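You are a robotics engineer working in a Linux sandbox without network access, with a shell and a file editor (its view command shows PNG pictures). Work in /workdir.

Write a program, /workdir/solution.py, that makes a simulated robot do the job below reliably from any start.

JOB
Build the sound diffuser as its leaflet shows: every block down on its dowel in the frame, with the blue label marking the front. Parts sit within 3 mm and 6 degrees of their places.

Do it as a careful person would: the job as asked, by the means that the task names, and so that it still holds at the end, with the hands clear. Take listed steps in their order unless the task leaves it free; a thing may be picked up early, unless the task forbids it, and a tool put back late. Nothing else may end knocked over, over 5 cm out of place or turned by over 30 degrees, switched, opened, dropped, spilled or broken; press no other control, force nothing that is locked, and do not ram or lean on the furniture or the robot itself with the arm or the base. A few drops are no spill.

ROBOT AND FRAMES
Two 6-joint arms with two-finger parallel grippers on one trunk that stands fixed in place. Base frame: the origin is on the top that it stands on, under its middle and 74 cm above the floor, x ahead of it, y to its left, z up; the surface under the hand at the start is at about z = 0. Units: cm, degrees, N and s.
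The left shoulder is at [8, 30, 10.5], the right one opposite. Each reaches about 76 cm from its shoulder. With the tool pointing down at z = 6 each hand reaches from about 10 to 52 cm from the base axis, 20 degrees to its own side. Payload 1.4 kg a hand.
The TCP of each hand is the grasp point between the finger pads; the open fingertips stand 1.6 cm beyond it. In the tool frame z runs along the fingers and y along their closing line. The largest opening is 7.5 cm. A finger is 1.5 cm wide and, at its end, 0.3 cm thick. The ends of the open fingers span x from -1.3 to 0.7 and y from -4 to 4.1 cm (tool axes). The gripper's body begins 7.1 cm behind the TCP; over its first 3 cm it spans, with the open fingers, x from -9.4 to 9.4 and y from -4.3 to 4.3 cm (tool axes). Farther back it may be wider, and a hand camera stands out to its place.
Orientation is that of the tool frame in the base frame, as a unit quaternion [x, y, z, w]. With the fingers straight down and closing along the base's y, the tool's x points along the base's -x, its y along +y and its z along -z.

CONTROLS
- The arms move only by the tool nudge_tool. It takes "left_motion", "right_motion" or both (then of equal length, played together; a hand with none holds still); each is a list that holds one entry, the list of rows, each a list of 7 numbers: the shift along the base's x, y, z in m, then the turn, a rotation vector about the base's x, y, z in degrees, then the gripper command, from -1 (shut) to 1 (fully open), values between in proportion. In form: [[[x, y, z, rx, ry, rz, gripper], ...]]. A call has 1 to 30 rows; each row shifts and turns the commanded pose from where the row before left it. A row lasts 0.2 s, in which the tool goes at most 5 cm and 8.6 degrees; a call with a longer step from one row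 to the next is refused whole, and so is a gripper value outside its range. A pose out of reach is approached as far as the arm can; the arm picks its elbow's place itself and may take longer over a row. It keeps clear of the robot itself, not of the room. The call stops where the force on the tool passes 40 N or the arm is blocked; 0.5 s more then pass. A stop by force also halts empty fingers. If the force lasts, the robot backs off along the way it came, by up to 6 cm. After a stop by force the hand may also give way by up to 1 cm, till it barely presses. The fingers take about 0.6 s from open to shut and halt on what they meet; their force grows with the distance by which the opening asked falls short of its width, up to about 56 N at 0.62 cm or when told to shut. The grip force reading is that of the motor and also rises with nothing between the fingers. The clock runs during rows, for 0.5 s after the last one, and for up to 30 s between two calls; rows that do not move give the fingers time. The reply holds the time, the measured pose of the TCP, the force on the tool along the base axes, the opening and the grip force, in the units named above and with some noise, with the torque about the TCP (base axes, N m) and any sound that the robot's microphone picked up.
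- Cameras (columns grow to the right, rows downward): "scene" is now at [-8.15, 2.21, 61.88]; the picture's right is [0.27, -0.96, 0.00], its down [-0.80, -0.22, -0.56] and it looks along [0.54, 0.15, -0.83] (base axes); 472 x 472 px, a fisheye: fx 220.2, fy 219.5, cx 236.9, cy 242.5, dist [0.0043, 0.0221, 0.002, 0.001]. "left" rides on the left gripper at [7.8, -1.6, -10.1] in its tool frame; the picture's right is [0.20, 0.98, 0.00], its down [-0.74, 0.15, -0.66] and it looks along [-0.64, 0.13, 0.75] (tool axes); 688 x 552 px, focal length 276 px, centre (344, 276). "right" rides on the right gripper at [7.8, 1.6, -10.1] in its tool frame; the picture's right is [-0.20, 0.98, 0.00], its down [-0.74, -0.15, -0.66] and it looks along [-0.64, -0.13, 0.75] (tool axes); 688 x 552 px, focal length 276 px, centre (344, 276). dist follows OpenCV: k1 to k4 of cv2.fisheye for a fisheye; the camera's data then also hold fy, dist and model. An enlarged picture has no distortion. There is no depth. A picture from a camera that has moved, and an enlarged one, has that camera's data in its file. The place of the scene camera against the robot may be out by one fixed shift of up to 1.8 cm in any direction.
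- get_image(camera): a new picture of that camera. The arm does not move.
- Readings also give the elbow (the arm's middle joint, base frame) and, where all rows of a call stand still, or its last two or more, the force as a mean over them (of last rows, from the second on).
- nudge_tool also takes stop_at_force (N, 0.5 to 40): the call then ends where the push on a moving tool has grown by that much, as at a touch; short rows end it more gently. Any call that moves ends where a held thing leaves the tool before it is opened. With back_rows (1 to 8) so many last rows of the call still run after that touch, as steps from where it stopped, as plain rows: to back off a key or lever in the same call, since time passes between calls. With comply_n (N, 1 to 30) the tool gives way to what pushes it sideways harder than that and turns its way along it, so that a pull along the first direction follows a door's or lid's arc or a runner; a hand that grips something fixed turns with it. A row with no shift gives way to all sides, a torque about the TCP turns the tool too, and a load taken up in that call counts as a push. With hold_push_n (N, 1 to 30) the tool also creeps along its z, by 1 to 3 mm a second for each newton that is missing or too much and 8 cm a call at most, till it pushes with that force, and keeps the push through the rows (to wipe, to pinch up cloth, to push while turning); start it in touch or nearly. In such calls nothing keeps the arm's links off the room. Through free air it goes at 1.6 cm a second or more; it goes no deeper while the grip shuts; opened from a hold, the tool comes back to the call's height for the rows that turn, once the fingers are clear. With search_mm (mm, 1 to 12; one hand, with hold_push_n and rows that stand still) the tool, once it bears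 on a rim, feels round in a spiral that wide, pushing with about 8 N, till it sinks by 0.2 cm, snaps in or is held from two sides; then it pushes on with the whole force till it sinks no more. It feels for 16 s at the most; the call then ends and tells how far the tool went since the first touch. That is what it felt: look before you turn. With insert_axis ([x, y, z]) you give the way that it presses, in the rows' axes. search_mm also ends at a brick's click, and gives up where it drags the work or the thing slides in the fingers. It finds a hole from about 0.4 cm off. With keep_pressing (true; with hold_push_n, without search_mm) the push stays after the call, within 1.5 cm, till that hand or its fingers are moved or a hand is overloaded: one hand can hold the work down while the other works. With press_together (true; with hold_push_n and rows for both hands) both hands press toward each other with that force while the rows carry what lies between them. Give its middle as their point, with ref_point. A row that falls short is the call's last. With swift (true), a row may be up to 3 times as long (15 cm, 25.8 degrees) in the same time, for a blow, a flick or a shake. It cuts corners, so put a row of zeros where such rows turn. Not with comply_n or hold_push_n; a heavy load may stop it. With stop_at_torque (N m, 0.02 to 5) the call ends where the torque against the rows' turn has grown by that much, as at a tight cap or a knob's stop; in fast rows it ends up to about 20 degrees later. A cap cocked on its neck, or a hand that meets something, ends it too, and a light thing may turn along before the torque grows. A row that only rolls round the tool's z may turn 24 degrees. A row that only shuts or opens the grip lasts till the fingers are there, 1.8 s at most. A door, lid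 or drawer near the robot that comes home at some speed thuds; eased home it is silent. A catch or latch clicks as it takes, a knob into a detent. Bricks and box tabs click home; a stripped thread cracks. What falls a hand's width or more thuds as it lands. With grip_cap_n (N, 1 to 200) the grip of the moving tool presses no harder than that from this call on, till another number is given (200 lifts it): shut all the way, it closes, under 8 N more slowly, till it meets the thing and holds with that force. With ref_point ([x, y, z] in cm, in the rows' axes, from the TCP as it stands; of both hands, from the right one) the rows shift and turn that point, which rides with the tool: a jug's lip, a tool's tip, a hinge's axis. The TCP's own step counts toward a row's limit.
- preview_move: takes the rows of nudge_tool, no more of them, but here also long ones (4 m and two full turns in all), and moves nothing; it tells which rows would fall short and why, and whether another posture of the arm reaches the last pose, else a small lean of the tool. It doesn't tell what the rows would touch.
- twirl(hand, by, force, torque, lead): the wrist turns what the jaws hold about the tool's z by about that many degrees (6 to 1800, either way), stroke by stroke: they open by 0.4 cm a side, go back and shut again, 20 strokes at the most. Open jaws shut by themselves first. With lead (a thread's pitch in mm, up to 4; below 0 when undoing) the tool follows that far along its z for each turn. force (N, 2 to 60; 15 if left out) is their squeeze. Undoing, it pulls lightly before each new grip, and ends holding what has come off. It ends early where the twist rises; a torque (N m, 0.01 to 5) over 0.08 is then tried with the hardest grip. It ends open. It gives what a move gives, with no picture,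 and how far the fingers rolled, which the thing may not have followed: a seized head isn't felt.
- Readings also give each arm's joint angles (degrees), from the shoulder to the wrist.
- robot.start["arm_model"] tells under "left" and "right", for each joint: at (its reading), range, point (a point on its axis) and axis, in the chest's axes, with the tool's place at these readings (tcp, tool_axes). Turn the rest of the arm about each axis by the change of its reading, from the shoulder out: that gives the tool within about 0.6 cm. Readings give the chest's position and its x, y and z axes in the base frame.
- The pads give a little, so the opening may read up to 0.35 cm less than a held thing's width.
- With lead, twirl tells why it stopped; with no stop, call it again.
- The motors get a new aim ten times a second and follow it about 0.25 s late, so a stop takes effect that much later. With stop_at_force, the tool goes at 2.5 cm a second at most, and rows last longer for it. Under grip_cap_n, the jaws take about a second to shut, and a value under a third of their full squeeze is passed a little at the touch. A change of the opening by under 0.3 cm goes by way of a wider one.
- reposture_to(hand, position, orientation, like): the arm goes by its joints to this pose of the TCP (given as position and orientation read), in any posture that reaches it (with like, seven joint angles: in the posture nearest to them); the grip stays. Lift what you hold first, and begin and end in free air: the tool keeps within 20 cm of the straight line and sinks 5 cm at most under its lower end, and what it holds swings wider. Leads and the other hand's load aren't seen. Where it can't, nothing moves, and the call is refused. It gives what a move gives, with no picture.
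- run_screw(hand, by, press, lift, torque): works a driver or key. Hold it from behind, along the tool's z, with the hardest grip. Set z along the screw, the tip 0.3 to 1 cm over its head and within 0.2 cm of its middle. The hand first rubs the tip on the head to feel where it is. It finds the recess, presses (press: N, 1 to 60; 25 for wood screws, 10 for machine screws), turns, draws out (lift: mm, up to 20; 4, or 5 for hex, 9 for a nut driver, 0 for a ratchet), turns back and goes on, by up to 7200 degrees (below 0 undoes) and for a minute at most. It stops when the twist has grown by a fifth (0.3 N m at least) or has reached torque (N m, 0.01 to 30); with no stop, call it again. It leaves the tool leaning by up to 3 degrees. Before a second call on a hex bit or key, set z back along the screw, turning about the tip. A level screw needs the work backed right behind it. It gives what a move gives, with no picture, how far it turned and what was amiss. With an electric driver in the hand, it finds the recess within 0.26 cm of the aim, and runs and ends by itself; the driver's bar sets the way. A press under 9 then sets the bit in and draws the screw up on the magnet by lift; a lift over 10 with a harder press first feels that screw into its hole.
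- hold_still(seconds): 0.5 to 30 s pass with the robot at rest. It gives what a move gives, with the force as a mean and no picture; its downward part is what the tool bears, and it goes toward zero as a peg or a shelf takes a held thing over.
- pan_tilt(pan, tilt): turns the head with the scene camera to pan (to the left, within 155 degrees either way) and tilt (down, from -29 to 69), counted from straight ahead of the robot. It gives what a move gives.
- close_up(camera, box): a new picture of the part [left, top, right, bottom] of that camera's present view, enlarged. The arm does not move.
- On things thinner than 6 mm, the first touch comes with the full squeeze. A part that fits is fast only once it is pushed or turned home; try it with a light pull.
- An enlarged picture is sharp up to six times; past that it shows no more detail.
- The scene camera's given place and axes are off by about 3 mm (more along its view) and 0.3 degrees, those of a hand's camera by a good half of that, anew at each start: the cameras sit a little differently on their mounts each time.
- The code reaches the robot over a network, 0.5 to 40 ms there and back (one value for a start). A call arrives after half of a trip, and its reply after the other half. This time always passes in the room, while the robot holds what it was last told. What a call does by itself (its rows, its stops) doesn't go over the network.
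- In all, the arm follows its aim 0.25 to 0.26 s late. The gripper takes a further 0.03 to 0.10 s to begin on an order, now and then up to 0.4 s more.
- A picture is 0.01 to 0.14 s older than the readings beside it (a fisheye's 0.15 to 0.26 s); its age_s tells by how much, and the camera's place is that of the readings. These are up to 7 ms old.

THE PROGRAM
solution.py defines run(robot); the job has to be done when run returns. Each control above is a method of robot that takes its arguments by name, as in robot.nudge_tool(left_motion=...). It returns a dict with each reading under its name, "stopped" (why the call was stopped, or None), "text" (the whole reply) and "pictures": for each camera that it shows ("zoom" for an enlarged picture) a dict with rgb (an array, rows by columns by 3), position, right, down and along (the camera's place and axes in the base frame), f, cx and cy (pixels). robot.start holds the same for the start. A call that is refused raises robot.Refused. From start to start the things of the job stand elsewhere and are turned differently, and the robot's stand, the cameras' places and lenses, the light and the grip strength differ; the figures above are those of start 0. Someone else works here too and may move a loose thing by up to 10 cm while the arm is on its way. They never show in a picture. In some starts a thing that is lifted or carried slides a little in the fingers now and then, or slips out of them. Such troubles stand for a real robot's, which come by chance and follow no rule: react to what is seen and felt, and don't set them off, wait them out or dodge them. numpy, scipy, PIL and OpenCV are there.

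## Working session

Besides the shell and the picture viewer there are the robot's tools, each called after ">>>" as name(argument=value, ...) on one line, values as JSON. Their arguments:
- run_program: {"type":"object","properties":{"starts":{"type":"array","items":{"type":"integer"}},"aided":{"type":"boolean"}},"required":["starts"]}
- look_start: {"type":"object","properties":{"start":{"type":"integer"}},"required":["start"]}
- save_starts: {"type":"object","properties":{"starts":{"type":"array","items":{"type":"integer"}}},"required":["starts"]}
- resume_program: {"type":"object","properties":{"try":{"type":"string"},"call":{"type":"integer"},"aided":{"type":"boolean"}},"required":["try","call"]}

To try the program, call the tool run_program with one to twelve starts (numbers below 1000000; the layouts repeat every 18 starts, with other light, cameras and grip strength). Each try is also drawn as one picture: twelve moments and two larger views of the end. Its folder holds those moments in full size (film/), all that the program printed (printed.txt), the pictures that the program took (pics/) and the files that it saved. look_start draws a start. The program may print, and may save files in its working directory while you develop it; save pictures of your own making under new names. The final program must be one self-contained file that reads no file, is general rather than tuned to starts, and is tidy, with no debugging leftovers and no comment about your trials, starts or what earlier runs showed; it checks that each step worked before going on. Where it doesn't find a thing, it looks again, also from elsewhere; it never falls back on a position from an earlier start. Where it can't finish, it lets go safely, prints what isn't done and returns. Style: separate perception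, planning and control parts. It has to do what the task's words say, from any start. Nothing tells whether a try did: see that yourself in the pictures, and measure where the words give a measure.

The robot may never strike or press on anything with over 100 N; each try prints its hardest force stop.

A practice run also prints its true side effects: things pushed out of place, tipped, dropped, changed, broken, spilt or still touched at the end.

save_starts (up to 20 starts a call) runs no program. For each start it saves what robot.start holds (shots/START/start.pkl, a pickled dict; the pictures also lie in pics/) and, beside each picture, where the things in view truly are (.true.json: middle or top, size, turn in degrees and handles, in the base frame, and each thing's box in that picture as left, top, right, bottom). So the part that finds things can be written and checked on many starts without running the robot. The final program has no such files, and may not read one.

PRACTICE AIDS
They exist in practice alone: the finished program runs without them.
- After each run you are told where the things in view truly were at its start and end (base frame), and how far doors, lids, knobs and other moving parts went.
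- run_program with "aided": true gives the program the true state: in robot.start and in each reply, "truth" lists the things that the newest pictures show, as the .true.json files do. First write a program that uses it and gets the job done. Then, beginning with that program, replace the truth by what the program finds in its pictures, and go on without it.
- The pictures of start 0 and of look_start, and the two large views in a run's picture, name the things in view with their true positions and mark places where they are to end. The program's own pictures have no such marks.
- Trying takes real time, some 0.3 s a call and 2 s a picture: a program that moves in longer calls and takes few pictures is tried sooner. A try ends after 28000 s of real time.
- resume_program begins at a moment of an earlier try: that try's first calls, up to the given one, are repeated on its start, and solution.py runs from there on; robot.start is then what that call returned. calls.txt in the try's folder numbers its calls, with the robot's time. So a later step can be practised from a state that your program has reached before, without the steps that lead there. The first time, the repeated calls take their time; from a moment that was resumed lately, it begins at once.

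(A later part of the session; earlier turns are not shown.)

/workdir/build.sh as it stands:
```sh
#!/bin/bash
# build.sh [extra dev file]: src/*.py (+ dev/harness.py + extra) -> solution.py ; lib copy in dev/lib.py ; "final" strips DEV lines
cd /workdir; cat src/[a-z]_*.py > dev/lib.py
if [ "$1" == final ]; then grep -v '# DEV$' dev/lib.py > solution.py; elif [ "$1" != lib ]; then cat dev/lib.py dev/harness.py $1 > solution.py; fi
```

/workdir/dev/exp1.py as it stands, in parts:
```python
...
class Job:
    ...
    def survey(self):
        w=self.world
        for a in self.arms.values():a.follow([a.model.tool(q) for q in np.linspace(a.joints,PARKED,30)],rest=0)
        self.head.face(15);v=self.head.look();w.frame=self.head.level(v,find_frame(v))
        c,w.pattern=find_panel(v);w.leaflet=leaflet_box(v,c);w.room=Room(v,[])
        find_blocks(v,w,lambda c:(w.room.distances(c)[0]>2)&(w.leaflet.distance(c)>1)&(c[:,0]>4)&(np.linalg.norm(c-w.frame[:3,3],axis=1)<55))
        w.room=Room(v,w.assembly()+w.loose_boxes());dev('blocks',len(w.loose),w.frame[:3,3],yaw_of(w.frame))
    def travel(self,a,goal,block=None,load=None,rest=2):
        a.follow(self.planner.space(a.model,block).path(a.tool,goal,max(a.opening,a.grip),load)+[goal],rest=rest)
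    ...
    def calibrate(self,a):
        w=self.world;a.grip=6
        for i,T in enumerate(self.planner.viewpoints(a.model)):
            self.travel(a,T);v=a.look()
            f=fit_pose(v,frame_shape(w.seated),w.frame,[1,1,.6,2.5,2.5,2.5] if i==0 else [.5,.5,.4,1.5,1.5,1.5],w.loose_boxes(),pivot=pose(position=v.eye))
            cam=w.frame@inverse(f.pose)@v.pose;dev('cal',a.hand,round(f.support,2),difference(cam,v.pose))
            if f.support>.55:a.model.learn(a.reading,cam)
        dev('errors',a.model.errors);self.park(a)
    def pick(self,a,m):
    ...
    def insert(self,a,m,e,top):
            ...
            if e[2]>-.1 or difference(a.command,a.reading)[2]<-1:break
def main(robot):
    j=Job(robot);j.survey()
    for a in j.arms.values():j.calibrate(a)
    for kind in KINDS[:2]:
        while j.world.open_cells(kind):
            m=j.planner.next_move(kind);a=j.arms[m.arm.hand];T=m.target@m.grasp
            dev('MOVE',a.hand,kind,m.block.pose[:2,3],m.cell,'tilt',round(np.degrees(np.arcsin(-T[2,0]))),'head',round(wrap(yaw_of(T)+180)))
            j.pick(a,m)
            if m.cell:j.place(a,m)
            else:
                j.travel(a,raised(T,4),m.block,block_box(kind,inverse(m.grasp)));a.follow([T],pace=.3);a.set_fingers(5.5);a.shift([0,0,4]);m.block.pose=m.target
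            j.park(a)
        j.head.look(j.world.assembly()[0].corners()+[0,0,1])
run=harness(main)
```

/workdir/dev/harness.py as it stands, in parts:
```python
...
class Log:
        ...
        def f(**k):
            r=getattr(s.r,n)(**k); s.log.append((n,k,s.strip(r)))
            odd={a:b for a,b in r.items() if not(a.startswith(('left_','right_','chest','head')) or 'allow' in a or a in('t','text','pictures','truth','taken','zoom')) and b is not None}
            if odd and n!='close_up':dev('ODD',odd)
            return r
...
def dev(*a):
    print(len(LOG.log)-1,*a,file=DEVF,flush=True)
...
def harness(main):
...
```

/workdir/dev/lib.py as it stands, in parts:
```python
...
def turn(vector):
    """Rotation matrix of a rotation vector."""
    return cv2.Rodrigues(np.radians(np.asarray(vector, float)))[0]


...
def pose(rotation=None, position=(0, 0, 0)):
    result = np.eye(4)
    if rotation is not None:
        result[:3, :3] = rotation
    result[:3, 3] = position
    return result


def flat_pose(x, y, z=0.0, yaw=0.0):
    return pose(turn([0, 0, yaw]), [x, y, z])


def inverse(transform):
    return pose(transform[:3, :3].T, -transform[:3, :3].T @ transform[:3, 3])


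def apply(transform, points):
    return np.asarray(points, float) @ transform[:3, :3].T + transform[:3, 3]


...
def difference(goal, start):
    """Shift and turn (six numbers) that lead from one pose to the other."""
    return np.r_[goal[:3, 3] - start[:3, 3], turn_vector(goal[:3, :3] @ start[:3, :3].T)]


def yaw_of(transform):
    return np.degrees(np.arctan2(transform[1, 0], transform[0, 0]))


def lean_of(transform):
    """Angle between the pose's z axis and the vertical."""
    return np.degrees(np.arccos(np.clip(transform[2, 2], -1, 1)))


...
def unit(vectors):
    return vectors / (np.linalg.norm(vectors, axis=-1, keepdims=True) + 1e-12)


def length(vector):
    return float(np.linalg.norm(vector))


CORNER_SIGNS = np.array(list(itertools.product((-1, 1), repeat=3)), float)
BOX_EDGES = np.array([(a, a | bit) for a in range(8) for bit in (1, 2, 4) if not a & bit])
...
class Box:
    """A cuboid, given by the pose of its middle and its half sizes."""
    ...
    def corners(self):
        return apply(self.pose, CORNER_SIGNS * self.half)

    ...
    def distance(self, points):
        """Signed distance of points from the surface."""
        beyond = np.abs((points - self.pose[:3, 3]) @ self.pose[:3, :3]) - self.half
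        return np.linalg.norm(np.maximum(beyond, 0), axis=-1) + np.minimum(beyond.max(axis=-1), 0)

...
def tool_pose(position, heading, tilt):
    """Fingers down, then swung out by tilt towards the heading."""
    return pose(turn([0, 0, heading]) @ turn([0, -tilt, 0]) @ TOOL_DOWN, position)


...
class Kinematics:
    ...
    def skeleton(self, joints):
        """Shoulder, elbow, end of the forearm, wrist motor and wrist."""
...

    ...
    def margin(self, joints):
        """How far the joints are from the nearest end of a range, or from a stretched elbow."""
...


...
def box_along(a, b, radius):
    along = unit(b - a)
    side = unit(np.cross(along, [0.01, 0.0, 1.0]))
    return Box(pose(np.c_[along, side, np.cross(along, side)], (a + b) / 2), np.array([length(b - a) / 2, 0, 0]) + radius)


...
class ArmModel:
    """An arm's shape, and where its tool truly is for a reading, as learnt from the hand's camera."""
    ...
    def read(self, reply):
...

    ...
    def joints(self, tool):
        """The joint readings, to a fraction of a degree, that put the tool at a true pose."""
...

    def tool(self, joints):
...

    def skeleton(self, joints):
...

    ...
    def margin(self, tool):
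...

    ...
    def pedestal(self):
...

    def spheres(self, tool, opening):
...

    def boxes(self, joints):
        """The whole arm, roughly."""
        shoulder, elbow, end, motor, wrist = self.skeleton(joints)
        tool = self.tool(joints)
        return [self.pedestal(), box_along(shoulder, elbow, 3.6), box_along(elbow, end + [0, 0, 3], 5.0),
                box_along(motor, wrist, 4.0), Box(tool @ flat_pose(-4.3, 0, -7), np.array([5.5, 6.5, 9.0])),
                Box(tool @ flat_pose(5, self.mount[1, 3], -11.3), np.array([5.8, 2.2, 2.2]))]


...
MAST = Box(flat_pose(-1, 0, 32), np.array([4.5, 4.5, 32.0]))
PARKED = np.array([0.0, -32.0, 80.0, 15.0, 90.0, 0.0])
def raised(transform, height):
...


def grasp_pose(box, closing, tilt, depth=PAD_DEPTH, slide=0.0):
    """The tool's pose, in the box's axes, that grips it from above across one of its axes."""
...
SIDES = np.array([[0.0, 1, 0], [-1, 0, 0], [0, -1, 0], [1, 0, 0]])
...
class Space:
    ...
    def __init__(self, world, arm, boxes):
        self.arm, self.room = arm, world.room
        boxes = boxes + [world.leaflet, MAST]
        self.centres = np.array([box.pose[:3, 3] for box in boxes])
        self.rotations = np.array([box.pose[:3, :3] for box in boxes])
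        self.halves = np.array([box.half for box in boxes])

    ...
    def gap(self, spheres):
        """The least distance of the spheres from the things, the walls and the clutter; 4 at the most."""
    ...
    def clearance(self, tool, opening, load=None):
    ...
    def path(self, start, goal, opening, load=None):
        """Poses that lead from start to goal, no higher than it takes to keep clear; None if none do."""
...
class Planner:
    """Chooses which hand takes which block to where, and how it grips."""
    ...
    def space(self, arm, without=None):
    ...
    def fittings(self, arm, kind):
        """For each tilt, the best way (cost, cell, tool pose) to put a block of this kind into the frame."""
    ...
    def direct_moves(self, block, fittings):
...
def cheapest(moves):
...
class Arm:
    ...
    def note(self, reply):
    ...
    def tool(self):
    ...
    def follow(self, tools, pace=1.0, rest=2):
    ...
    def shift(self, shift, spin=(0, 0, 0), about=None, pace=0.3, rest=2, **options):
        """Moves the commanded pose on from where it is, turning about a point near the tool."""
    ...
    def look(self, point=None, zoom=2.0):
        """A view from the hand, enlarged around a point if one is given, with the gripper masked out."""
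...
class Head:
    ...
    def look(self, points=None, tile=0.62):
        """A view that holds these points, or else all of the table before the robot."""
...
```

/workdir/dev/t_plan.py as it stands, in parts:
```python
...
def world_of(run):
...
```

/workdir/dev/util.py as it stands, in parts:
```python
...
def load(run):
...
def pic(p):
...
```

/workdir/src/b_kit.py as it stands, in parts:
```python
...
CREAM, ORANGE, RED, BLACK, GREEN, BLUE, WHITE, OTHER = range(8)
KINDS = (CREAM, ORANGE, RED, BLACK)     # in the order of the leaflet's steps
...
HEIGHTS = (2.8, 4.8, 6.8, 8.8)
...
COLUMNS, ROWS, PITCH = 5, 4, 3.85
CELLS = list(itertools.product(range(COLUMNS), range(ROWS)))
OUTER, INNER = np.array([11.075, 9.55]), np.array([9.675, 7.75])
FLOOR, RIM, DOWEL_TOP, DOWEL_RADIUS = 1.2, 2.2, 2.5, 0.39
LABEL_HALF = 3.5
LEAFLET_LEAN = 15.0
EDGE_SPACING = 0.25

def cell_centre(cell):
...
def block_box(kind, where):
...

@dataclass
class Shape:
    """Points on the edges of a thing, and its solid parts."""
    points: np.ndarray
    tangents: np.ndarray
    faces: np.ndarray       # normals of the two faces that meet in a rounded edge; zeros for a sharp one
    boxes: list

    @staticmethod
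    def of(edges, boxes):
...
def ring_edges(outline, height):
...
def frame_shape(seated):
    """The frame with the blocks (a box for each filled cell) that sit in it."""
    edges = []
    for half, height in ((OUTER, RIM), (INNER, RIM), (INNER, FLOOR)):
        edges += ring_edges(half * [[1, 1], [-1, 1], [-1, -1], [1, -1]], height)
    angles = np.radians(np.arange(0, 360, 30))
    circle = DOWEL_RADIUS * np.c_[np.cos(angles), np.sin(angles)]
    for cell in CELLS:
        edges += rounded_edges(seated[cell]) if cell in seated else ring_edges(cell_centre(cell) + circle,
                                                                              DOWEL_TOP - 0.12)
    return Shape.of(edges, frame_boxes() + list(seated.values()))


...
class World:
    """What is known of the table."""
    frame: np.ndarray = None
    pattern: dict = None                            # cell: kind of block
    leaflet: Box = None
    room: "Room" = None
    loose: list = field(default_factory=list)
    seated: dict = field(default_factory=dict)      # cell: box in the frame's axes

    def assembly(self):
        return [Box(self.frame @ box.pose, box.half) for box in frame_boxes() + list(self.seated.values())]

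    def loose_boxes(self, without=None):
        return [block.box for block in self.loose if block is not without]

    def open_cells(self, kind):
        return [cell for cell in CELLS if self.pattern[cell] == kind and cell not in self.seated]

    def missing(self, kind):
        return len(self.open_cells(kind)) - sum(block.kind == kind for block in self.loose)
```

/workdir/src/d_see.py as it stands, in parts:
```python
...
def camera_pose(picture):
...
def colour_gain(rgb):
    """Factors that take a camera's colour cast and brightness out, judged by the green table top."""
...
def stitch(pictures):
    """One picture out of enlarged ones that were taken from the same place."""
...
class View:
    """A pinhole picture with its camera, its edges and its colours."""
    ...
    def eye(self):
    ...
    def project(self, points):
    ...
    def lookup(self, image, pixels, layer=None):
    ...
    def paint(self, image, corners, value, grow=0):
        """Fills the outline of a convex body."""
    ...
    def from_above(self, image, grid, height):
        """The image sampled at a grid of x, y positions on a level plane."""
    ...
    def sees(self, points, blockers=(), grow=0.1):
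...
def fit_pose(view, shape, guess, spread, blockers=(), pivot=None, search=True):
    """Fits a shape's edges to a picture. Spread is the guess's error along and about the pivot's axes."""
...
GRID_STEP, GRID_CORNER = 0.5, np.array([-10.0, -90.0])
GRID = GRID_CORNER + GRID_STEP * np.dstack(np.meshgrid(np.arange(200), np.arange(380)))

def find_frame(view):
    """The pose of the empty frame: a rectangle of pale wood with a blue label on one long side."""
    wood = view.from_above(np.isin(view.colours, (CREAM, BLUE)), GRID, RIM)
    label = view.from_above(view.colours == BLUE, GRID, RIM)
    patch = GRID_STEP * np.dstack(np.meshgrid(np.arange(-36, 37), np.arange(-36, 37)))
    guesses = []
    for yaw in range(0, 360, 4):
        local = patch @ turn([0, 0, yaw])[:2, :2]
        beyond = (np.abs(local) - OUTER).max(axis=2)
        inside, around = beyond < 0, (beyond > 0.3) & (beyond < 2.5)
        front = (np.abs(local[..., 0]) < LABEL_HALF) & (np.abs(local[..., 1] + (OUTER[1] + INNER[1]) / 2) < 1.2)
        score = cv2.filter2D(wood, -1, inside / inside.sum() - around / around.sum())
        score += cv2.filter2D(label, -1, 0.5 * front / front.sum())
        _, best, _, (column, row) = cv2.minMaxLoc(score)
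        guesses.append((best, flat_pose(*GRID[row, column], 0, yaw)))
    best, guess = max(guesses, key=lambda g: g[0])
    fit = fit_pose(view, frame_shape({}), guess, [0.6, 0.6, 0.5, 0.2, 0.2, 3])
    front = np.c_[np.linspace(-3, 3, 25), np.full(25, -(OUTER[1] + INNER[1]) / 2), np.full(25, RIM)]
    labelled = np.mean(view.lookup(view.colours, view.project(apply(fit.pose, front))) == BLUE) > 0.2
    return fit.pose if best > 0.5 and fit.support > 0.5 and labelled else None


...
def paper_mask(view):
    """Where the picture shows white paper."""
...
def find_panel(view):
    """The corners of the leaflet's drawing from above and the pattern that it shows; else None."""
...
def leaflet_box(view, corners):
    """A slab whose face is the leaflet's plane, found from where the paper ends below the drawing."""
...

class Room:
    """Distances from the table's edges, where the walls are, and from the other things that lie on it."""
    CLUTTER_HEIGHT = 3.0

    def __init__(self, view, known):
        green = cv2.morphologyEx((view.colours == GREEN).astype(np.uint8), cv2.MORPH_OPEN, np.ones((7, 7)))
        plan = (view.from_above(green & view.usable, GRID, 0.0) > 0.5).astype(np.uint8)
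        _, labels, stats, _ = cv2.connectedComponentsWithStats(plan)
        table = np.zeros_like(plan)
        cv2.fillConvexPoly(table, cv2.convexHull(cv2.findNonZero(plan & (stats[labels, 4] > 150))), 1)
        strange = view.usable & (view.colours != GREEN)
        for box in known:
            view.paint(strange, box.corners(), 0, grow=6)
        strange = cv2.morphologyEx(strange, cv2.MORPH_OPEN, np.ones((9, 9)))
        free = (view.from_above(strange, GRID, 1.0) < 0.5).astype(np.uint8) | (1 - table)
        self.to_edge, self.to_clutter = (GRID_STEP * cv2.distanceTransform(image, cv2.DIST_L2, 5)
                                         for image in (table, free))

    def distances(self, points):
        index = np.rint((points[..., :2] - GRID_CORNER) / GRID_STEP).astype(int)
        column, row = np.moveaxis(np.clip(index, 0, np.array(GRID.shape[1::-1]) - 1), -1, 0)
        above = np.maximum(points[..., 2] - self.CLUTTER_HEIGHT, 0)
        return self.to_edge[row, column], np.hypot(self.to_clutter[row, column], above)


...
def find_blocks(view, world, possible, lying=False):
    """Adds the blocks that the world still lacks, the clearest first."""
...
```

View /workdir/v/a.png

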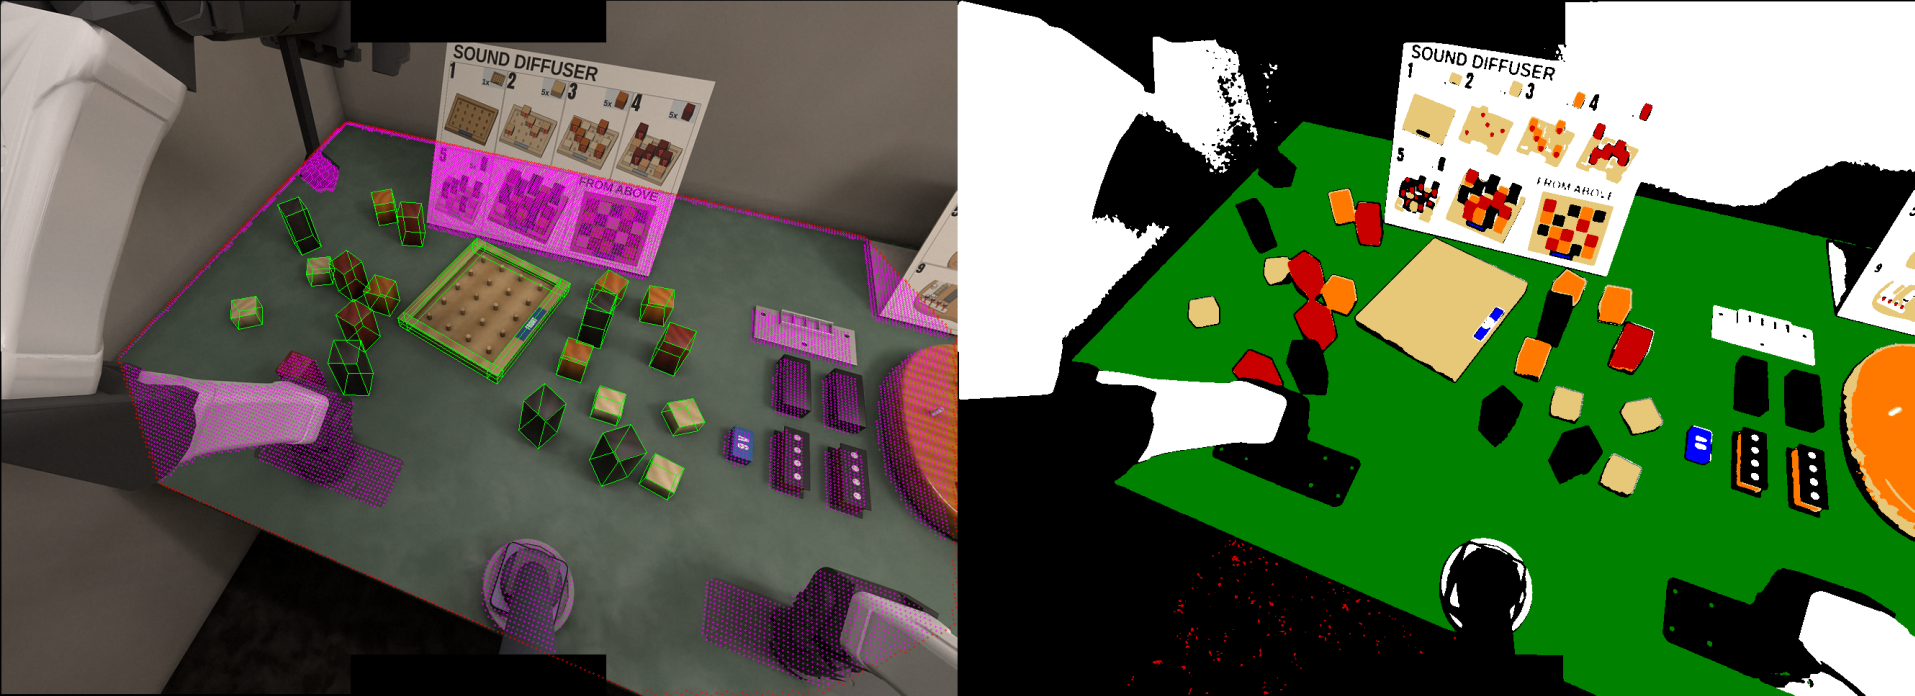

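```bash
cd /workdir && cat > /tmp/t.py <<'E'
import sys;sys.path.insert(0,'dev')
from t_plan import *
for run in ('runs/006_start0','runs/006_start6','runs/006_start13','runs/008_start18'):
    log=load(run);S=log[0][2]
    p=stitch([pic(r['pictures']['zoom']) for n,k,r in log if n=='close_up'][:6]);v=View(p,camera_pose(p),colour_gain(p['rgb']))
    c,_=find_panel(v);K=np.array([[v.f,0,v.centre[0]],[0,v.f,v.centre[1]],[0,0,1]])
    ok,r,t=cv2.solvePnP(np.c_[OUTER*[[-1,-1],[1,-1],[1,1],[-1,1]],np.zeros(4)],c.astype(float),K,None,flags=cv2.SOLVEPNP_IPPE)
    R=v.pose[:3,:3]@cv2.Rodrigues(r)[0];print(np.degrees(np.arccos(R[2,1])),R[:,0]*100,S['head pan, tilt'])
w,S=world_of('runs/006_start6');arms=[ArmModel(S,h) for h in('left','right')];P=Planner(w,arms)
print(arms[0].kinematics.range,arms[0].kinematics.points)
b=min(w.loose,key=lambda b:length(b.pose[:2,3]-[14,34]));print(b.pose[:3,3],yaw_of(b.pose),[t['centre'] for t in S['truth'] if t['centre'][0]<20])
a=arms[0];sp=P.space(a,b)
for tilt in (-45,-30,-15,0,15):
  for side in SIDES:
    T=b.pose@grasp_pose(block_box(b.kind,np.eye(4)),side,tilt);q=a.joints(T)
    if a.margin(T)>-10:
        h=a.spheres(T,6);sh,el,*_=a.skeleton(q)
        print(tilt,q,round(a.margin(T)),round(a.margin(raised(T,4))),round(sp.clearance(T,6),1),round(sp.gap(h),1),round(np.min(box_along(sh,el,3.2).distance(h[:,:3])-h[:,3]),1))
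import glob,json
for s in range(18):
    T=sum([json.load(open(f)) if isinstance(json.load(open(f)),list) else json.load(open(f))['things'] for f in glob.glob(f'shots/{s}/pics/*.true.json')],[])
    C=np.array([t['centre'] for t in T if 'block' in t['name']]);d=np.minimum(np.hypot(C[:,0]-6,C[:,1]-30),np.hypot(C[:,0]-6,C[:,1]+30))
    print(s,C[d.argmin()],d.min().round(1),C[d.argmax()],d.max().round(1),end=' | ')
E
python3 /tmp/t.py
```

```text
29.252777878049034 [  6.1 -99.8   1.7] [15.7, 55.7]
29.348628109229 [ -5.  -99.9   2. ] [23.9, 61.0]
30.38152493629597 [   2.1 -100.     1.9] [30.8, 68.8]
29.509467173799937 [ 10.3 -99.4  -2.7] [20.3, 49.7]
[[-148.  173.]
 [ -88.  118.]
 [   2.  175.]
 [ -88.   88.]
 [   2.  178.]
 [-118.  118.]] [[ 6.  30.   6.4]
 [ 8.  30.  10.5]
 [ 8.  30.  36.9]
 [32.5 30.  42.9]
 [36.5 30.  35.5]
 [32.5 30.  32. ]]
[14.1 33.7  4.4] 39.359850406757026 [[13.3, 59.2, 1.4], [13.6, 47.8, 4.4]]
-45 [-33.9  13.4 123.   88.5  86.1   3.8] 0 -10 0.2 1.7 0.2
-45 [-96.4  -5.8 142.6  83.2  67.4  24.6] 5 -6 -1.9 -1.9 -1.6
-45 [122.4 -27.5 157.7  93.4 102.8 -13.1] -5 -18 -4.4 -4.4 -4.0
-45 [ 25.    3.7 133.8  84.5 107.9 -18.8] 4 -7 -0.9 0.6 -0.9
-30 [-33.2  -1.  126.8  84.1  86.9   5.4] 4 -6 -0.4 1.7 -0.4
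-30 [-89.6 -21.8 142.2  83.5  71.4  35.7] 4 -6 -1.9 -1.9 -1.3
-30 [ 20.7 -11.4 135.4  82.5 104.4 -26.5] 5 -5 -1.0 0.5 -1.0
-15 [-31.9 -16.1 131.   80.   88.1   7.3] 8 -1 -0.0 1.9 -0.0
-15 [-76.7 -35.3 141.1  83.4  78.1  51.7] 5 -4 -1.9 -1.9 -1.5
-15 [ 57.4 -61.9 146.5  97.2 104.9 -83. ] -9 -15 -3.4 -3.2 -3.4
-15 [ 13.1 -25.8 136.8  80.9  99.1 -36.6] 7 -2 -1.4 -0.4 -1.4
0 [-29.4 -32.1 135.6  76.5  90.   10. ] 12 3 -1.2 1.4 -1.2
0 [-53.6 -43.5 139.7  83.9  90.   75.8] 4 -4 -1.9 -1.9 -1.4
0 [ -1.1 -38.1 138.   80.1  90.  -51.7] 8 0 -1.4 -1.0 -1.4
15 [-24.  -48.7 140.2  74.1  93.9  14.8] 14 7 -1.7 0.1 -1.7
15 [-23.1 -41.7 137.9  88.  104.4 106.8] 0 -8 -1.5 -1.5 -1.5
15 [-25.7 -44.6 138.7  82.3  75.4 -75.9] 6 -2 -1.6 -1.5 -1.6
0 [18.4 34.7  4.4] 13.3 [46.6  3.1  2.4] 48.7 | 1 [18.3 27.3  4.4] 12.6 [50.7 34.8  2.4] 45.0 | 2 [14.7 32.3  3.4] 9.0 [47.8 -9.2  2.4] 46.7 | 3 [ 15.7 -18.9   1.4] 14.7 [48.9 -6.9  2.4] 48.7 | 4 [16.  22.9  3.4] 12.3 [53.2 -7.7  2.4] 52.2 | 5 [19.4 24.8  3.4] 14.4 [50.  -7.2  2.4] 49.6 | 6 [13.6 47.8  4.4] 19.4 [47.6 62.6  2.4] 52.9 | 7 [ 21.5 -25.4   1.4] 16.2 [47.8 19.2  3.4] 43.2 | 8 [13.1 40.   3.4] 12.3 [53.1  5.4  2.4] 53.1 | 9 [ 19.  -19.3   1.4] 16.8 [48.5 -1.3  2.4] 51.3 | 10 [12.6 21.6  3.4] 10.7 [47.2 -8.   2.4] 46.7 | 11 [15.  32.8  3.4] 9.4 [ 49.1 -10.3   2.4] 47.4 | 12 [17.  26.   4.4] 11.7 [49.6 -6.6  2.4] 49.5 | 13 [14.4 38.4  3.4] 11.9 [46.9  0.6  2.4] 50.4 | 14 [ 14.1 -23.2   1.4] 10.6 [52.8 20.5  3.4] 47.8 | 15 [13.1 19.1  3.4] 13.0 [47.2 18.9  3.4] 42.7 | 16 [20.8 28.4  4.4] 14.9 [45.4 -7.5  2.4] 45.4 | 17 [ 13.8 -27.3   1.4] 8.3 [ 48.  -14.5   2.4] 44.8 | 
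```

```bash
cd /workdir && python3 - <<'E'
s=open('dev/exp1.py').read()
s=s[:s.index('def main')]+'''def main(robot):
    j=Job(robot);j.survey();a=j.arms['left'];M=a.model
    j.travel(a,tool_pose([30,30,13],0,10))
    rng=np.random.default_rng(1);out=[]
    while len(out)<160:
        r=rng.uniform(7,14);h=rng.uniform(-50,50)
        T=tool_pose([6+r*np.cos(np.radians(h)),30+r*np.sin(np.radians(h)),rng.uniform(2.5,12)],h+rng.uniform(-130,130),rng.uniform(-30,20))
        if M.margin(T)<2:continue
        q=M.joints(T);hs=M.spheres(T,6);sh,el,*_=M.skeleton(q)
        g=[np.min(b.distance(hs[:,:3])-hs[:,3]) for b in (box_along(sh,el,3.2),M.pedestal())]
        if not -3<min(g)<2.5:continue
        P=[a.command]+[M.tool(x) for x in np.linspace(a.joints,q,8)[1:]]
        rows=[np.r_[difference(b,c)/[100,100,100,1,1,1],.6].tolist() for c,b in zip(P,P[1:])]
        out.append((T,q,g,robot.preview_move(left_motion=[rows])['text']))
    pickle.dump(out,open('prev.pkl','wb'))
    j.calibrate(a)
    m=cheapest([x for b in j.world.loose if b.kind==BLACK for x in j.planner.direct_moves(b,{M:j.planner.fittings(M,BLACK),j.arms['right'].model:{}})])
    j.pick(a,m);a.shift([0,0,-2]);c=a.command
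    r=robot.nudge_tool(left_motion=[[[0,0,-.002,0,0,0,-1]]*20],stop_at_force=8);a.note(r);dev(r['text'],difference(a.reading,c))
    r=robot.nudge_tool(left_motion=[[[0,0,.005,0,0,0,-1]]*6+[[0,0,-.002,0,0,0,-1]]*5+[[0,0,0,0,0,0,-1]]*2]);a.note(r);dev(difference(a.reading,c))
    a.command=a.reading;back=a.tool
    j.travel(a,tool_pose([35,22,24],-30,60),m.block)
    for q in ([-15,0,95,-10,30,0],[-15,0,95,-60,40,0],[-15,0,95,-80,90,0]):
        a.follow([M.tool(x) for x in np.linspace(a.joints,q,30)]);robot.get_image(camera='scene');j.head.look(Box(a.tool,np.ones(3)*6).corners(),tile=2)
run=harness(main)
'''
open('dev/exp2.py','w').write(s)
E
./build.sh dev/exp2.py
```

```text
(no output)
```

>>> run_program(starts=[35], aided=true)

```text
start 35: the program ran to its end; ended at 14 s after 10 calls; force stops 0; side effects: none; picture: runs/009_start35/film.png
truly, at the start (base frame, cm): diffuser frame middle [32.9, 1.5, 1.3], turned -170.0 degrees; diffuser block middle [47.0, 19.1, 3.4], turned -134.0 degrees; diffuser block middle [38.1, 33.4, 1.4], turned -143.0 degrees; diffuser block middle [38.2, -13.3, 4.4], turned -92.0 degrees; diffuser block middle [48.0, -14.5, 2.4], turned -81.0 degrees; diffuser block middle [21.0, -25.3, 4.4], turned -106.0 degrees; diffuser block middle [43.2, -25.6, 2.4], turned 151.0 degrees; diffuser block middle [15.0, -11.0, 4.4], turned -99.0 degrees; diffuser block middle [32.1, -20.4, 1.4], turned -119.0 degrees; diffuser block middle [30.6, 16.9, 3.4], turned -102.0 degrees; diffuser block middle [40.7, 25.8, 1.4], turned 154.0 degrees; diffuser block middle [24.8, 19.3, 4.4], turned -89.0 degrees; diffuser block middle [50.2, 27.7, 2.4], turned 63.0 degrees; diffuser block middle [15.2, 11.8, 3.4], turned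 -66.0 degrees; diffuser block middle [13.8, -27.3, 1.4], turned -91.0 degrees; diffuser block middle [31.8, 23.5, 3.4], turned -98.0 degrees
truly, at the end (base frame, cm): diffuser frame middle [32.9, 1.5, 1.3], turned -170.0 degrees; diffuser block middle [47.0, 19.1, 3.4], turned -134.0 degrees; diffuser block middle [38.1, 33.4, 1.4], turned -143.0 degrees; diffuser block middle [38.2, -13.3, 4.4], turned -92.0 degrees; diffuser block middle [48.0, -14.5, 2.4], turned -81.0 degrees; diffuser block middle [21.0, -25.3, 4.4], turned -106.0 degrees; diffuser block middle [43.2, -25.6, 2.4], turned 151.0 degrees; diffuser block middle [15.0, -11.0, 4.4], turned -99.0 degrees; diffuser block middle [32.1, -20.4, 1.4], turned -119.0 degrees; diffuser block middle [30.6, 16.9, 3.4], turned -102.0 degrees; diffuser block middle [40.7, 25.8, 1.4], turned 154.0 degrees; diffuser block middle [24.8, 19.3, 4.4], turned -89.0 degrees; diffuser block middle [50.2, 27.7, 2.4], turned 63.0 degrees; diffuser block middle [15.2, 11.8, 3.4], turned -66.0 degrees; diffuser block middle [13.8, -27.3, 1.4], turned -91.0 degrees; diffuser block middle [31.8, 23.5, 3.4], turned -98.0 degrees
CRASH tion.py", line 1338, in main
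    j=Job(robot);j.survey();a=j.arms['left'];M=a.model
                 ~~~~~~~~^^
  File "solution.py", line 1283, in survey
    c,w.pattern=find_panel(v);w.leaflet=leaflet_box(v,c);w.room=Room(v,[])
    ^^^^^^^^^^^
TypeError: cannot unpack non-iterable NoneType object
```

```bash
cd /workdir && cat > /tmp/t.py <<'E'
import sys;sys.path.insert(0,'dev')
from t_plan import *
log=load('runs/009_start35')
p=stitch([pic(r['pictures']['zoom']) for n,k,r in log if n=='close_up'][:6]);v=View(p,camera_pose(p),colour_gain(p['rgb']))
cv2.imwrite('v/a.png',cv2.resize(np.hstack([v.rgb[:,:,::-1],255*np.dstack([paper_mask(v)]*3)]),None,fx=.55,fy=.55,interpolation=cv2.INTER_AREA));print(v.gain)
E
python3 /tmp/t.py
```

```text
[1.2 1.2 1.3]
```

View /workdir/v/a.png

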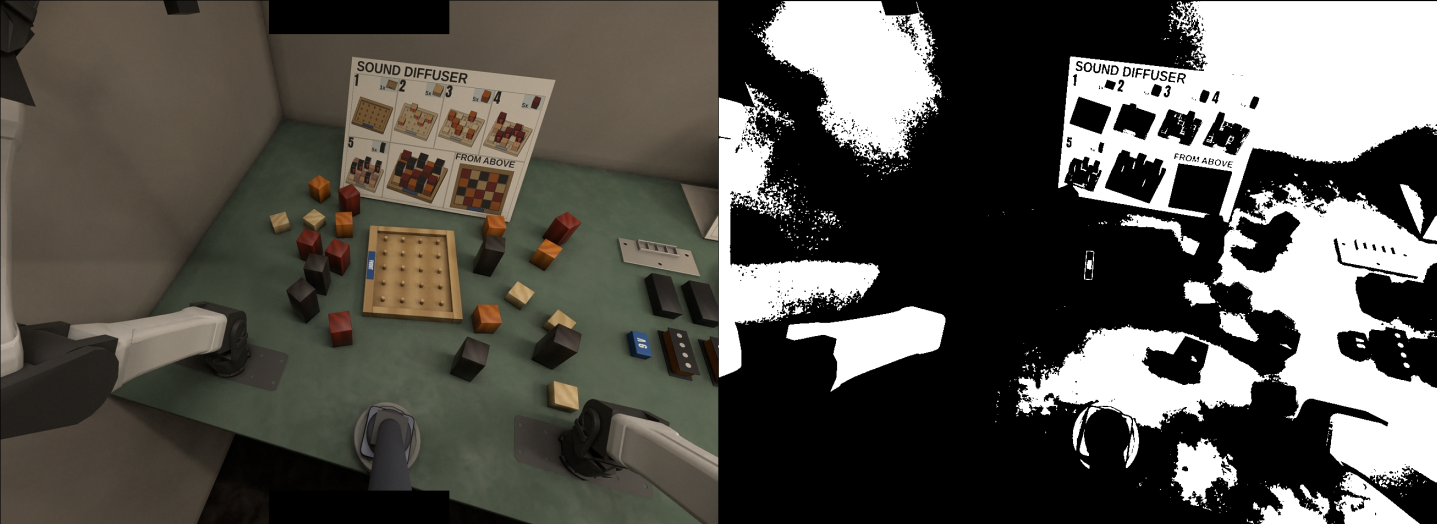

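```bash
cd /workdir && python3 - <<'E'
s=open('src/d_see.py').read()
a=s.index('def find_frame(view):');b=s.index('class Room:')
s=s[:a]+'''def find_frame(view, world):
    """The frame's pose: a rectangle of pale wood with a blue label on one long side, and its blocks so far."""
    patch = GRID_STEP * np.dstack(np.meshgrid(np.arange(-36, 37), np.arange(-36, 37)))
    kinds = {cell: world.pattern[cell] for cell in world.seated}
    wood = view.from_above(np.isin(view.colours, (CREAM, BLUE, *kinds.values())), GRID, RIM)
    label = view.from_above(view.colours == BLUE, GRID, RIM)
    tops = {kind: view.from_above(view.colours == kind, GRID, FLOOR + HEIGHTS[kind]) for kind in set(kinds.values())}
    guesses = []
    for yaw in range(0, 360, 4):
        local = patch @ turn([0, 0, yaw])[:2, :2]
        beyond = (np.abs(local) - OUTER).max(axis=2)
        inside, around = beyond < 0, (beyond > 0.3) & (beyond < 2.5)
        front = (np.abs(local - LABEL[:2]) < [LABEL_HALF, 1.2]).all(axis=2)
        score = cv2.filter2D(wood, -1, inside / inside.sum() - around / around.sum())
        score += cv2.filter2D(label, -1, 0.5 * front / front.sum())
        for kind, top in tops.items():
            cells = sum((np.abs(local - cell_centre(cell)) < 1.5).all(axis=2) for cell in kinds if kinds[cell] == kind)
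            score += cv2.filter2D(top, -1, 0.5 * cells / cells.sum())
        _, best, _, (column, row) = cv2.minMaxLoc(score)
        guesses.append((best, flat_pose(*GRID[row, column], 0, yaw)))
    guess = max(guesses, key=lambda g: g[0])[1]
    fit = max((fit_pose(view, frame_shape(world.seated), guess @ flat_pose(0, 0, 0, yaw), [0.7, 0.7, 0.5, 0.2, 0.2, 3])
               for yaw in ((0, 180) if world.seated else (0,))), key=lambda f: f.support + label_share(view, f.pose))
    return fit.pose if fit.support > 0.5 and (world.seated or label_share(view, fit.pose) > 0.15) else None


def label_share(view, frame):
    points = apply(frame, LABEL + np.linspace([-3, 0, 0], [3, 0, 0], 25))
    return np.mean(view.lookup(view.colours, view.project(points)) == BLUE)


def panel_shape(scale):
    """The lines of the leaflet's drawing from above."""
    half = PITCH * np.array([COLUMNS, ROWS]) / 2
    lines = [([x, -half[1], 0], [x, half[1], 0]) for x in np.linspace(-half[0], half[0], COLUMNS + 1)]
    lines += [([-half[0], y, 0], [half[0], y, 0]) for y in np.linspace(-half[1], half[1], ROWS + 1)]
    edges = [(*(scale * np.array(line)), np.zeros((2, 3))) for line in lines]
    return Shape.of(edges + ring_edges(scale * OUTER * SQUARE_CORNERS, 0), [])


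def guess_panels(view, scale):
    """Poses at which a drawing of this scale would show its wooden border on the paper, the likeliest first."""
    ring = np.vstack([np.linspace(a, b, 9)[1:-1] for a, b in zip(SQUARE_CORNERS, np.roll(SQUARE_CORNERS, 1, axis=0))])
    flat = [ring * (OUTER + INNER) / 2, ring * (OUTER + 0.7), np.array([cell_centre(cell) for cell in CELLS])]
    dark = np.isin(view.colours, (ORANGE, RED, BLACK))
    blue = cv2.blur(view.rgb[..., 2], (3, 3)).astype(np.float32)
    stride = max(2, round(view.f / 250))
    mixed = np.minimum(*(cv2.blur(mask.astype(np.float32), (25 * stride, 25 * stride))
                         for mask in (view.colours == RED, view.colours == CREAM)))
    rays = unit(view.rays(np.argwhere(mixed[::stride, ::stride] > 0.08)[:, ::-1] * stride))
    guesses = []
    for heading, distance in itertools.product(range(-32, 33, 8), scale * np.geomspace(110, 200, 11)):
        rotation = turn([0, 0, heading - 90]) @ turn([62, 0, 0])
        centres = view.eye + distance * np.vstack([rays, view.pose[:3, 2]])
        border, paper, cells = (view.project(centres[:, None] + scale * points @ rotation[:, :2].T) for points in flat)
        framed = (view.lookup(blue, paper) > 1.4 * view.lookup(blue, border)) & ~view.lookup(dark, border)
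        score = framed.mean(axis=1) + np.minimum(view.lookup(dark, cells).mean(axis=1), 0.7)
        guesses.append((score.max(), pose(rotation, centres[score.argmax()])))
    return [guess for _, guess in sorted(guesses, key=lambda g: -g[0])]


def find_leaflet(view):
    """The leaflet, found by its drawing from above and by where the paper meets the table; else None."""
    scale = 0.5
    fit = max((fit_pose(view, panel_shape(scale), guess, [0.3, 0.3, 2, 4, 4, 1.5],
                        pivot=pose(axes_along(guess[:3, 3] - view.eye), guess[:3, 3]))
               for guess in guess_panels(view, scale)[:8]), key=lambda f: f.support)
    if fit.support < 0.6:
        return None
    xs, ys = np.arange(-45, 45, 0.2), np.arange(-12, 0, 0.1)
    grid = np.dstack([*np.meshgrid(xs, ys), np.zeros((len(ys), len(xs)))])
    sheet = view.lookup(cv2.blur(view.rgb, (3, 3)), view.project(apply(fit.pose, grid)))
    beside = np.abs(np.abs(grid[..., 0]) - scale * OUTER[0] - 0.4) < 0.2
    paper = (sheet > 0.75 * np.median(sheet[beside & (grid[..., 1] > -4)], axis=0)).all(axis=2).astype(np.uint8)
    _, labels = cv2.connectedComponents(cv2.morphologyEx(paper, cv2.MORPH_CLOSE, np.ones((5, 75))))
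    paper = labels == np.bincount(labels[beside & (paper > 0)], minlength=1).argmax()
    columns = np.flatnonzero(paper.any(axis=0))
    left, right, foot = xs[columns[0]], xs[columns[-1]], np.median(ys[paper.argmax(axis=0)[columns]])
    middle = apply(fit.pose, [(left + right) / 2, foot, 0])
    factor = (view.eye[2] - 0.3) / (view.eye[2] - middle[2])
    rotation = fit.pose[:3, :3]
    box = Box(pose(rotation, view.eye + factor * (middle - view.eye)) @ flat_pose(0, 14, -5),
              np.array([factor * (right - left) / 2 + 1, 16, 5]))
    return Leaflet(pose(rotation, view.eye + factor * (fit.pose[:3, 3] - view.eye)), factor * scale, box)


def read_leaflet(view, leaflet, blockers):
    """The kind of block drawn in each cell that is in view, and whether the label is drawn at the bottom."""
    fit = fit_pose(view, panel_shape(leaflet.scale), leaflet.panel, [0.7, 0.7, 0.7, 2, 2, 2], blockers)
    if fit.support < 0.6:
        return {}
    patch = np.array([[*point, 0] for point in itertools.product(np.linspace(-1, 1, 7), repeat=2)])
    smooth = cv2.blur(view.rgb, (3, 3))

    def colours(middle, half):
        points = apply(fit.pose, leaflet.scale * (np.r_[middle, 0] + patch * np.r_[half, 0]))
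        return view.lookup(smooth, view.project(points[view.sees(points, blockers, grow=0.3)])) * view.gain + 3

    reading = {}
    wood = np.median(np.vstack([colours([side * (OUTER[0] + INNER[0]) / 2, 0], [0.2, 7]) for side in (-1, 1)]), axis=0)
    for cell in CELLS:
        samples = colours(cell_centre(cell), [1.3, 1.3])
        if len(samples) >= 10:
            red, green, blue = np.median(samples, axis=0)
            if red / green > 1.17 * wood[0] / wood[1]:
                reading[cell] = ORANGE if np.log(green / blue) > 0.7 * np.log(red / green) else RED
            else:
                reading[cell] = CREAM if green > 0.75 * wood[1] else BLACK
    for side in (1, -1):
        samples = colours(side * LABEL[:2], [LABEL_HALF - 0.3, 0.3])
        if np.sum(samples[:, 2] > 1.15 * samples[:, 0]) >= 5:
            reading["label below"] = side > 0
    return reading


def pattern_from(reading):
    """The kind of block for each cell of the frame, once the reading is whole and fits the kit; else None."""
    kinds = [reading.get(cell) for cell in CELLS]
    if "label below" not in reading or any(kinds.count(kind) != len(CELLS) // len(KINDS) for kind in KINDS):
        return None
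    return dict(zip(CELLS, kinds if reading["label below"] else kinds[::-1]))


'''+s[b:]
open('src/d_see.py','w').write(s)

s=open('src/a_base.py').read()
s=s.replace('''CORNER_SIGNS =''','''def axes_along(direction):
    """Some rotation whose z axis has this direction."""
    along = unit(direction)
    side = unit(np.cross(along, [0.01, 0.0, 1.0]))
    return np.c_[side, np.cross(along, side), along]


SQUARE_CORNERS = np.array([[1.0, 1.0], [-1.0, 1.0], [-1.0, -1.0], [1.0, -1.0]])
CORNER_SIGNS =''')
open('src/a_base.py','w').write(s)

s=open('src/b_kit.py').read()
s=s.replace("LABEL_HALF = 3.5\nLEAFLET_LEAN = 15.0\n","LABEL, LABEL_HALF = np.array([0, -(OUTER[1] + INNER[1]) / 2, RIM]), 3.5\n")
s=s.replace("half * [[1, 1], [-1, 1], [-1, -1], [1, -1]]","half * SQUARE_CORNERS")
s=s.replace('''@dataclass
class World:''','''@dataclass
class Leaflet:
    panel: np.ndarray       # pose of its drawing of the diffuser from above
    scale: float            # of that drawing
    box: Box


@dataclass
class World:''').replace("leaflet: Box = None","leaflet: Leaflet = None")
s=s.replace('''        return len(self.open_cells(kind)) - sum(block.kind == kind for block in self.loose)''','''        kinds = [self.pattern[cell] for cell in self.seated] + [block.kind for block in self.loose]
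        return len(CELLS) // len(KINDS) - kinds.count(kind)''')
open('src/b_kit.py','w').write(s)

s=open('src/c_kin.py').read()
s=s.replace('''    along = unit(b - a)
    side = unit(np.cross(along, [0.01, 0.0, 1.0]))
    return Box(pose(np.c_[along, side, np.cross(along, side)], (a + b) / 2), np.array([length(b - a) / 2, 0, 0]) + radius)
''','''    return Box(pose(axes_along(b - a), (a + b) / 2), np.array([0, 0, length(b - a) / 2]) + radius)
''')
s=s.replace("return [self.pedestal(), box_along(shoulder","return [self.pedestal(), Box(flat_pose(*self.base), np.array([4.3, 10.8, 0.3])),\n                box_along(shoulder")
open('src/c_kin.py','w').write(s)
s=open('src/e_plan.py').read()
s=s.replace("[world.leaflet, MAST]","[world.leaflet.box, MAST]")
open('src/e_plan.py','w').write(s)
s=open('dev/exp2.py').read()
s=s.replace("find_frame(v)","find_frame(v,w)").replace("c,w.pattern=find_panel(v);w.leaflet=leaflet_box(v,c)","w.leaflet=find_leaflet(v);w.pattern=pattern_from(read_leaflet(v,w.leaflet,[]))").replace("w.leaflet.distance","w.leaflet.box.distance")
open('dev/exp2.py','w').write(s)
E
cat > dev/t_see.py <<'E'
import sys,time;sys.path.insert(0,'dev')
from util import load,pic
from lib import *
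np.set_printoptions(suppress=True,precision=2,linewidth=200)
def world_of(run,verbose=False):
    log=load(run);S=log[0][2];t0=time.time()
    p=stitch([pic(r['pictures']['zoom']) for n,k,r in log[:20] if n=='close_up'][:6]);v=View(p,camera_pose(p),colour_gain(p['rgb']))
    arms=[ArmModel(S,h) for h in('left','right')];AB=sum([a.boxes(PARKED) for a in arms],[])
    w=World();F=find_frame(v,w);w.frame=flat_pose(*F[:2,3],0,yaw_of(F));v.pose=w.frame@inverse(F)@v.pose
    for b in AB:v.paint(v.usable,b.corners(),0)
    w.leaflet=find_leaflet(v);w.room=Room(v,[])
    find_blocks(v,w,lambda c:(w.room.distances(c)[0]>2)&(w.leaflet.box.distance(c)>1)&(c[:,0]>4)&(np.linalg.norm(c-w.frame[:3,3],axis=1)<55))
    R=read_leaflet(v,w.leaflet,w.loose_boxes());w.pattern=pattern_from(R)
    w.room=Room(v,w.assembly()+w.loose_boxes()+[w.leaflet.box])
    if not verbose:return w,S
    print(run,'/'.join(''.join('corb?'[R.get((i,j),4)] for i in range(5)) for j in(3,2,1,0)),R.get('label below'),apply(w.leaflet.box.pose,[0,-14,5]),round(w.leaflet.scale,3),w.leaflet.box.half[0].round(1),round(lean_of(w.leaflet.panel)),len(w.loose),np.sort([b.q for b in w.loose])[:3],[r for r in w.rej if min(length(b.pose[:2,3]-r[1]) for b in w.loose)>2][:3],round(time.time()-t0))
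    im=v.rgb[:,:,::-1].copy();im[v.usable==0]//=2;im[v.usable==0]+=np.uint8([80,0,0])
    for b in w.assembly()+w.loose_boxes()+[w.leaflet.box]:
        for e in v.project(b.corners()[BOX_EDGES]):cv2.line(im,tuple(e[0].round().astype(int)),tuple(e[1].round().astype(int)),(0,255,0))
    for m,col in((w.room.to_clutter==0,(255,0,255)),(w.room.to_edge==.5,(0,0,255))):
        for u in v.project(np.c_[GRID[m],np.zeros(m.sum())]):cv2.circle(im,tuple(u.astype(int)),1,col)
    return cv2.resize(im,(720,520),interpolation=cv2.INTER_AREA)
if __name__=='__main__':
    ims=[world_of(r,True) for r in sys.argv[1:]];ims+=[0*ims[0]]*(len(ims)%2)
    cv2.imwrite('v/a.png',np.vstack([np.hstack(ims[i:i+2]) for i in range(0,len(ims),2)]))
E
./build.sh dev/exp2.py; python3 dev/t_see.py runs/006_start{6,13} runs/008_start18 runs/009_start35
```

```text
runs/006_start6 rcbob/obcrc/borcr/crobo True [55.03 42.04  0.3 ] 0.551 22.9 61 17 [0.67 0.7  0.74] [(3, [67.0, 65.3], 0.48), (3, [43.0, 71.8], 0.56), (3, [69.5, 67.2], 0.48)] 5
runs/006_start13 rcbob/obcrc/borcr/crobo True [55.04 16.27  0.3 ] 0.549 22.0 59 20 [0.66 0.69 0.74] [(1, [56.2, 47.4], 0.37), (1, [56.3, 47.5], 0.36), (3, [38.7, 53.0], 0.36)] 4
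runs/008_start18 rcbob/obcrc/borcr/crobo True [57.05 31.41  0.3 ] 0.549 22.3 61 20 [0.66 0.7  0.71] [(0, [70.7, 16.3], 0.39), (0, [70.3, 22.0], 0.44), (0, [70.7, 16.3], 0.39)] 5
runs/009_start35 rcbob/obcrc/borcr/crobo True [53.63  2.54  0.3 ] 0.55 22.0 59 20 [0.67 0.73 0.75] [] 6
```

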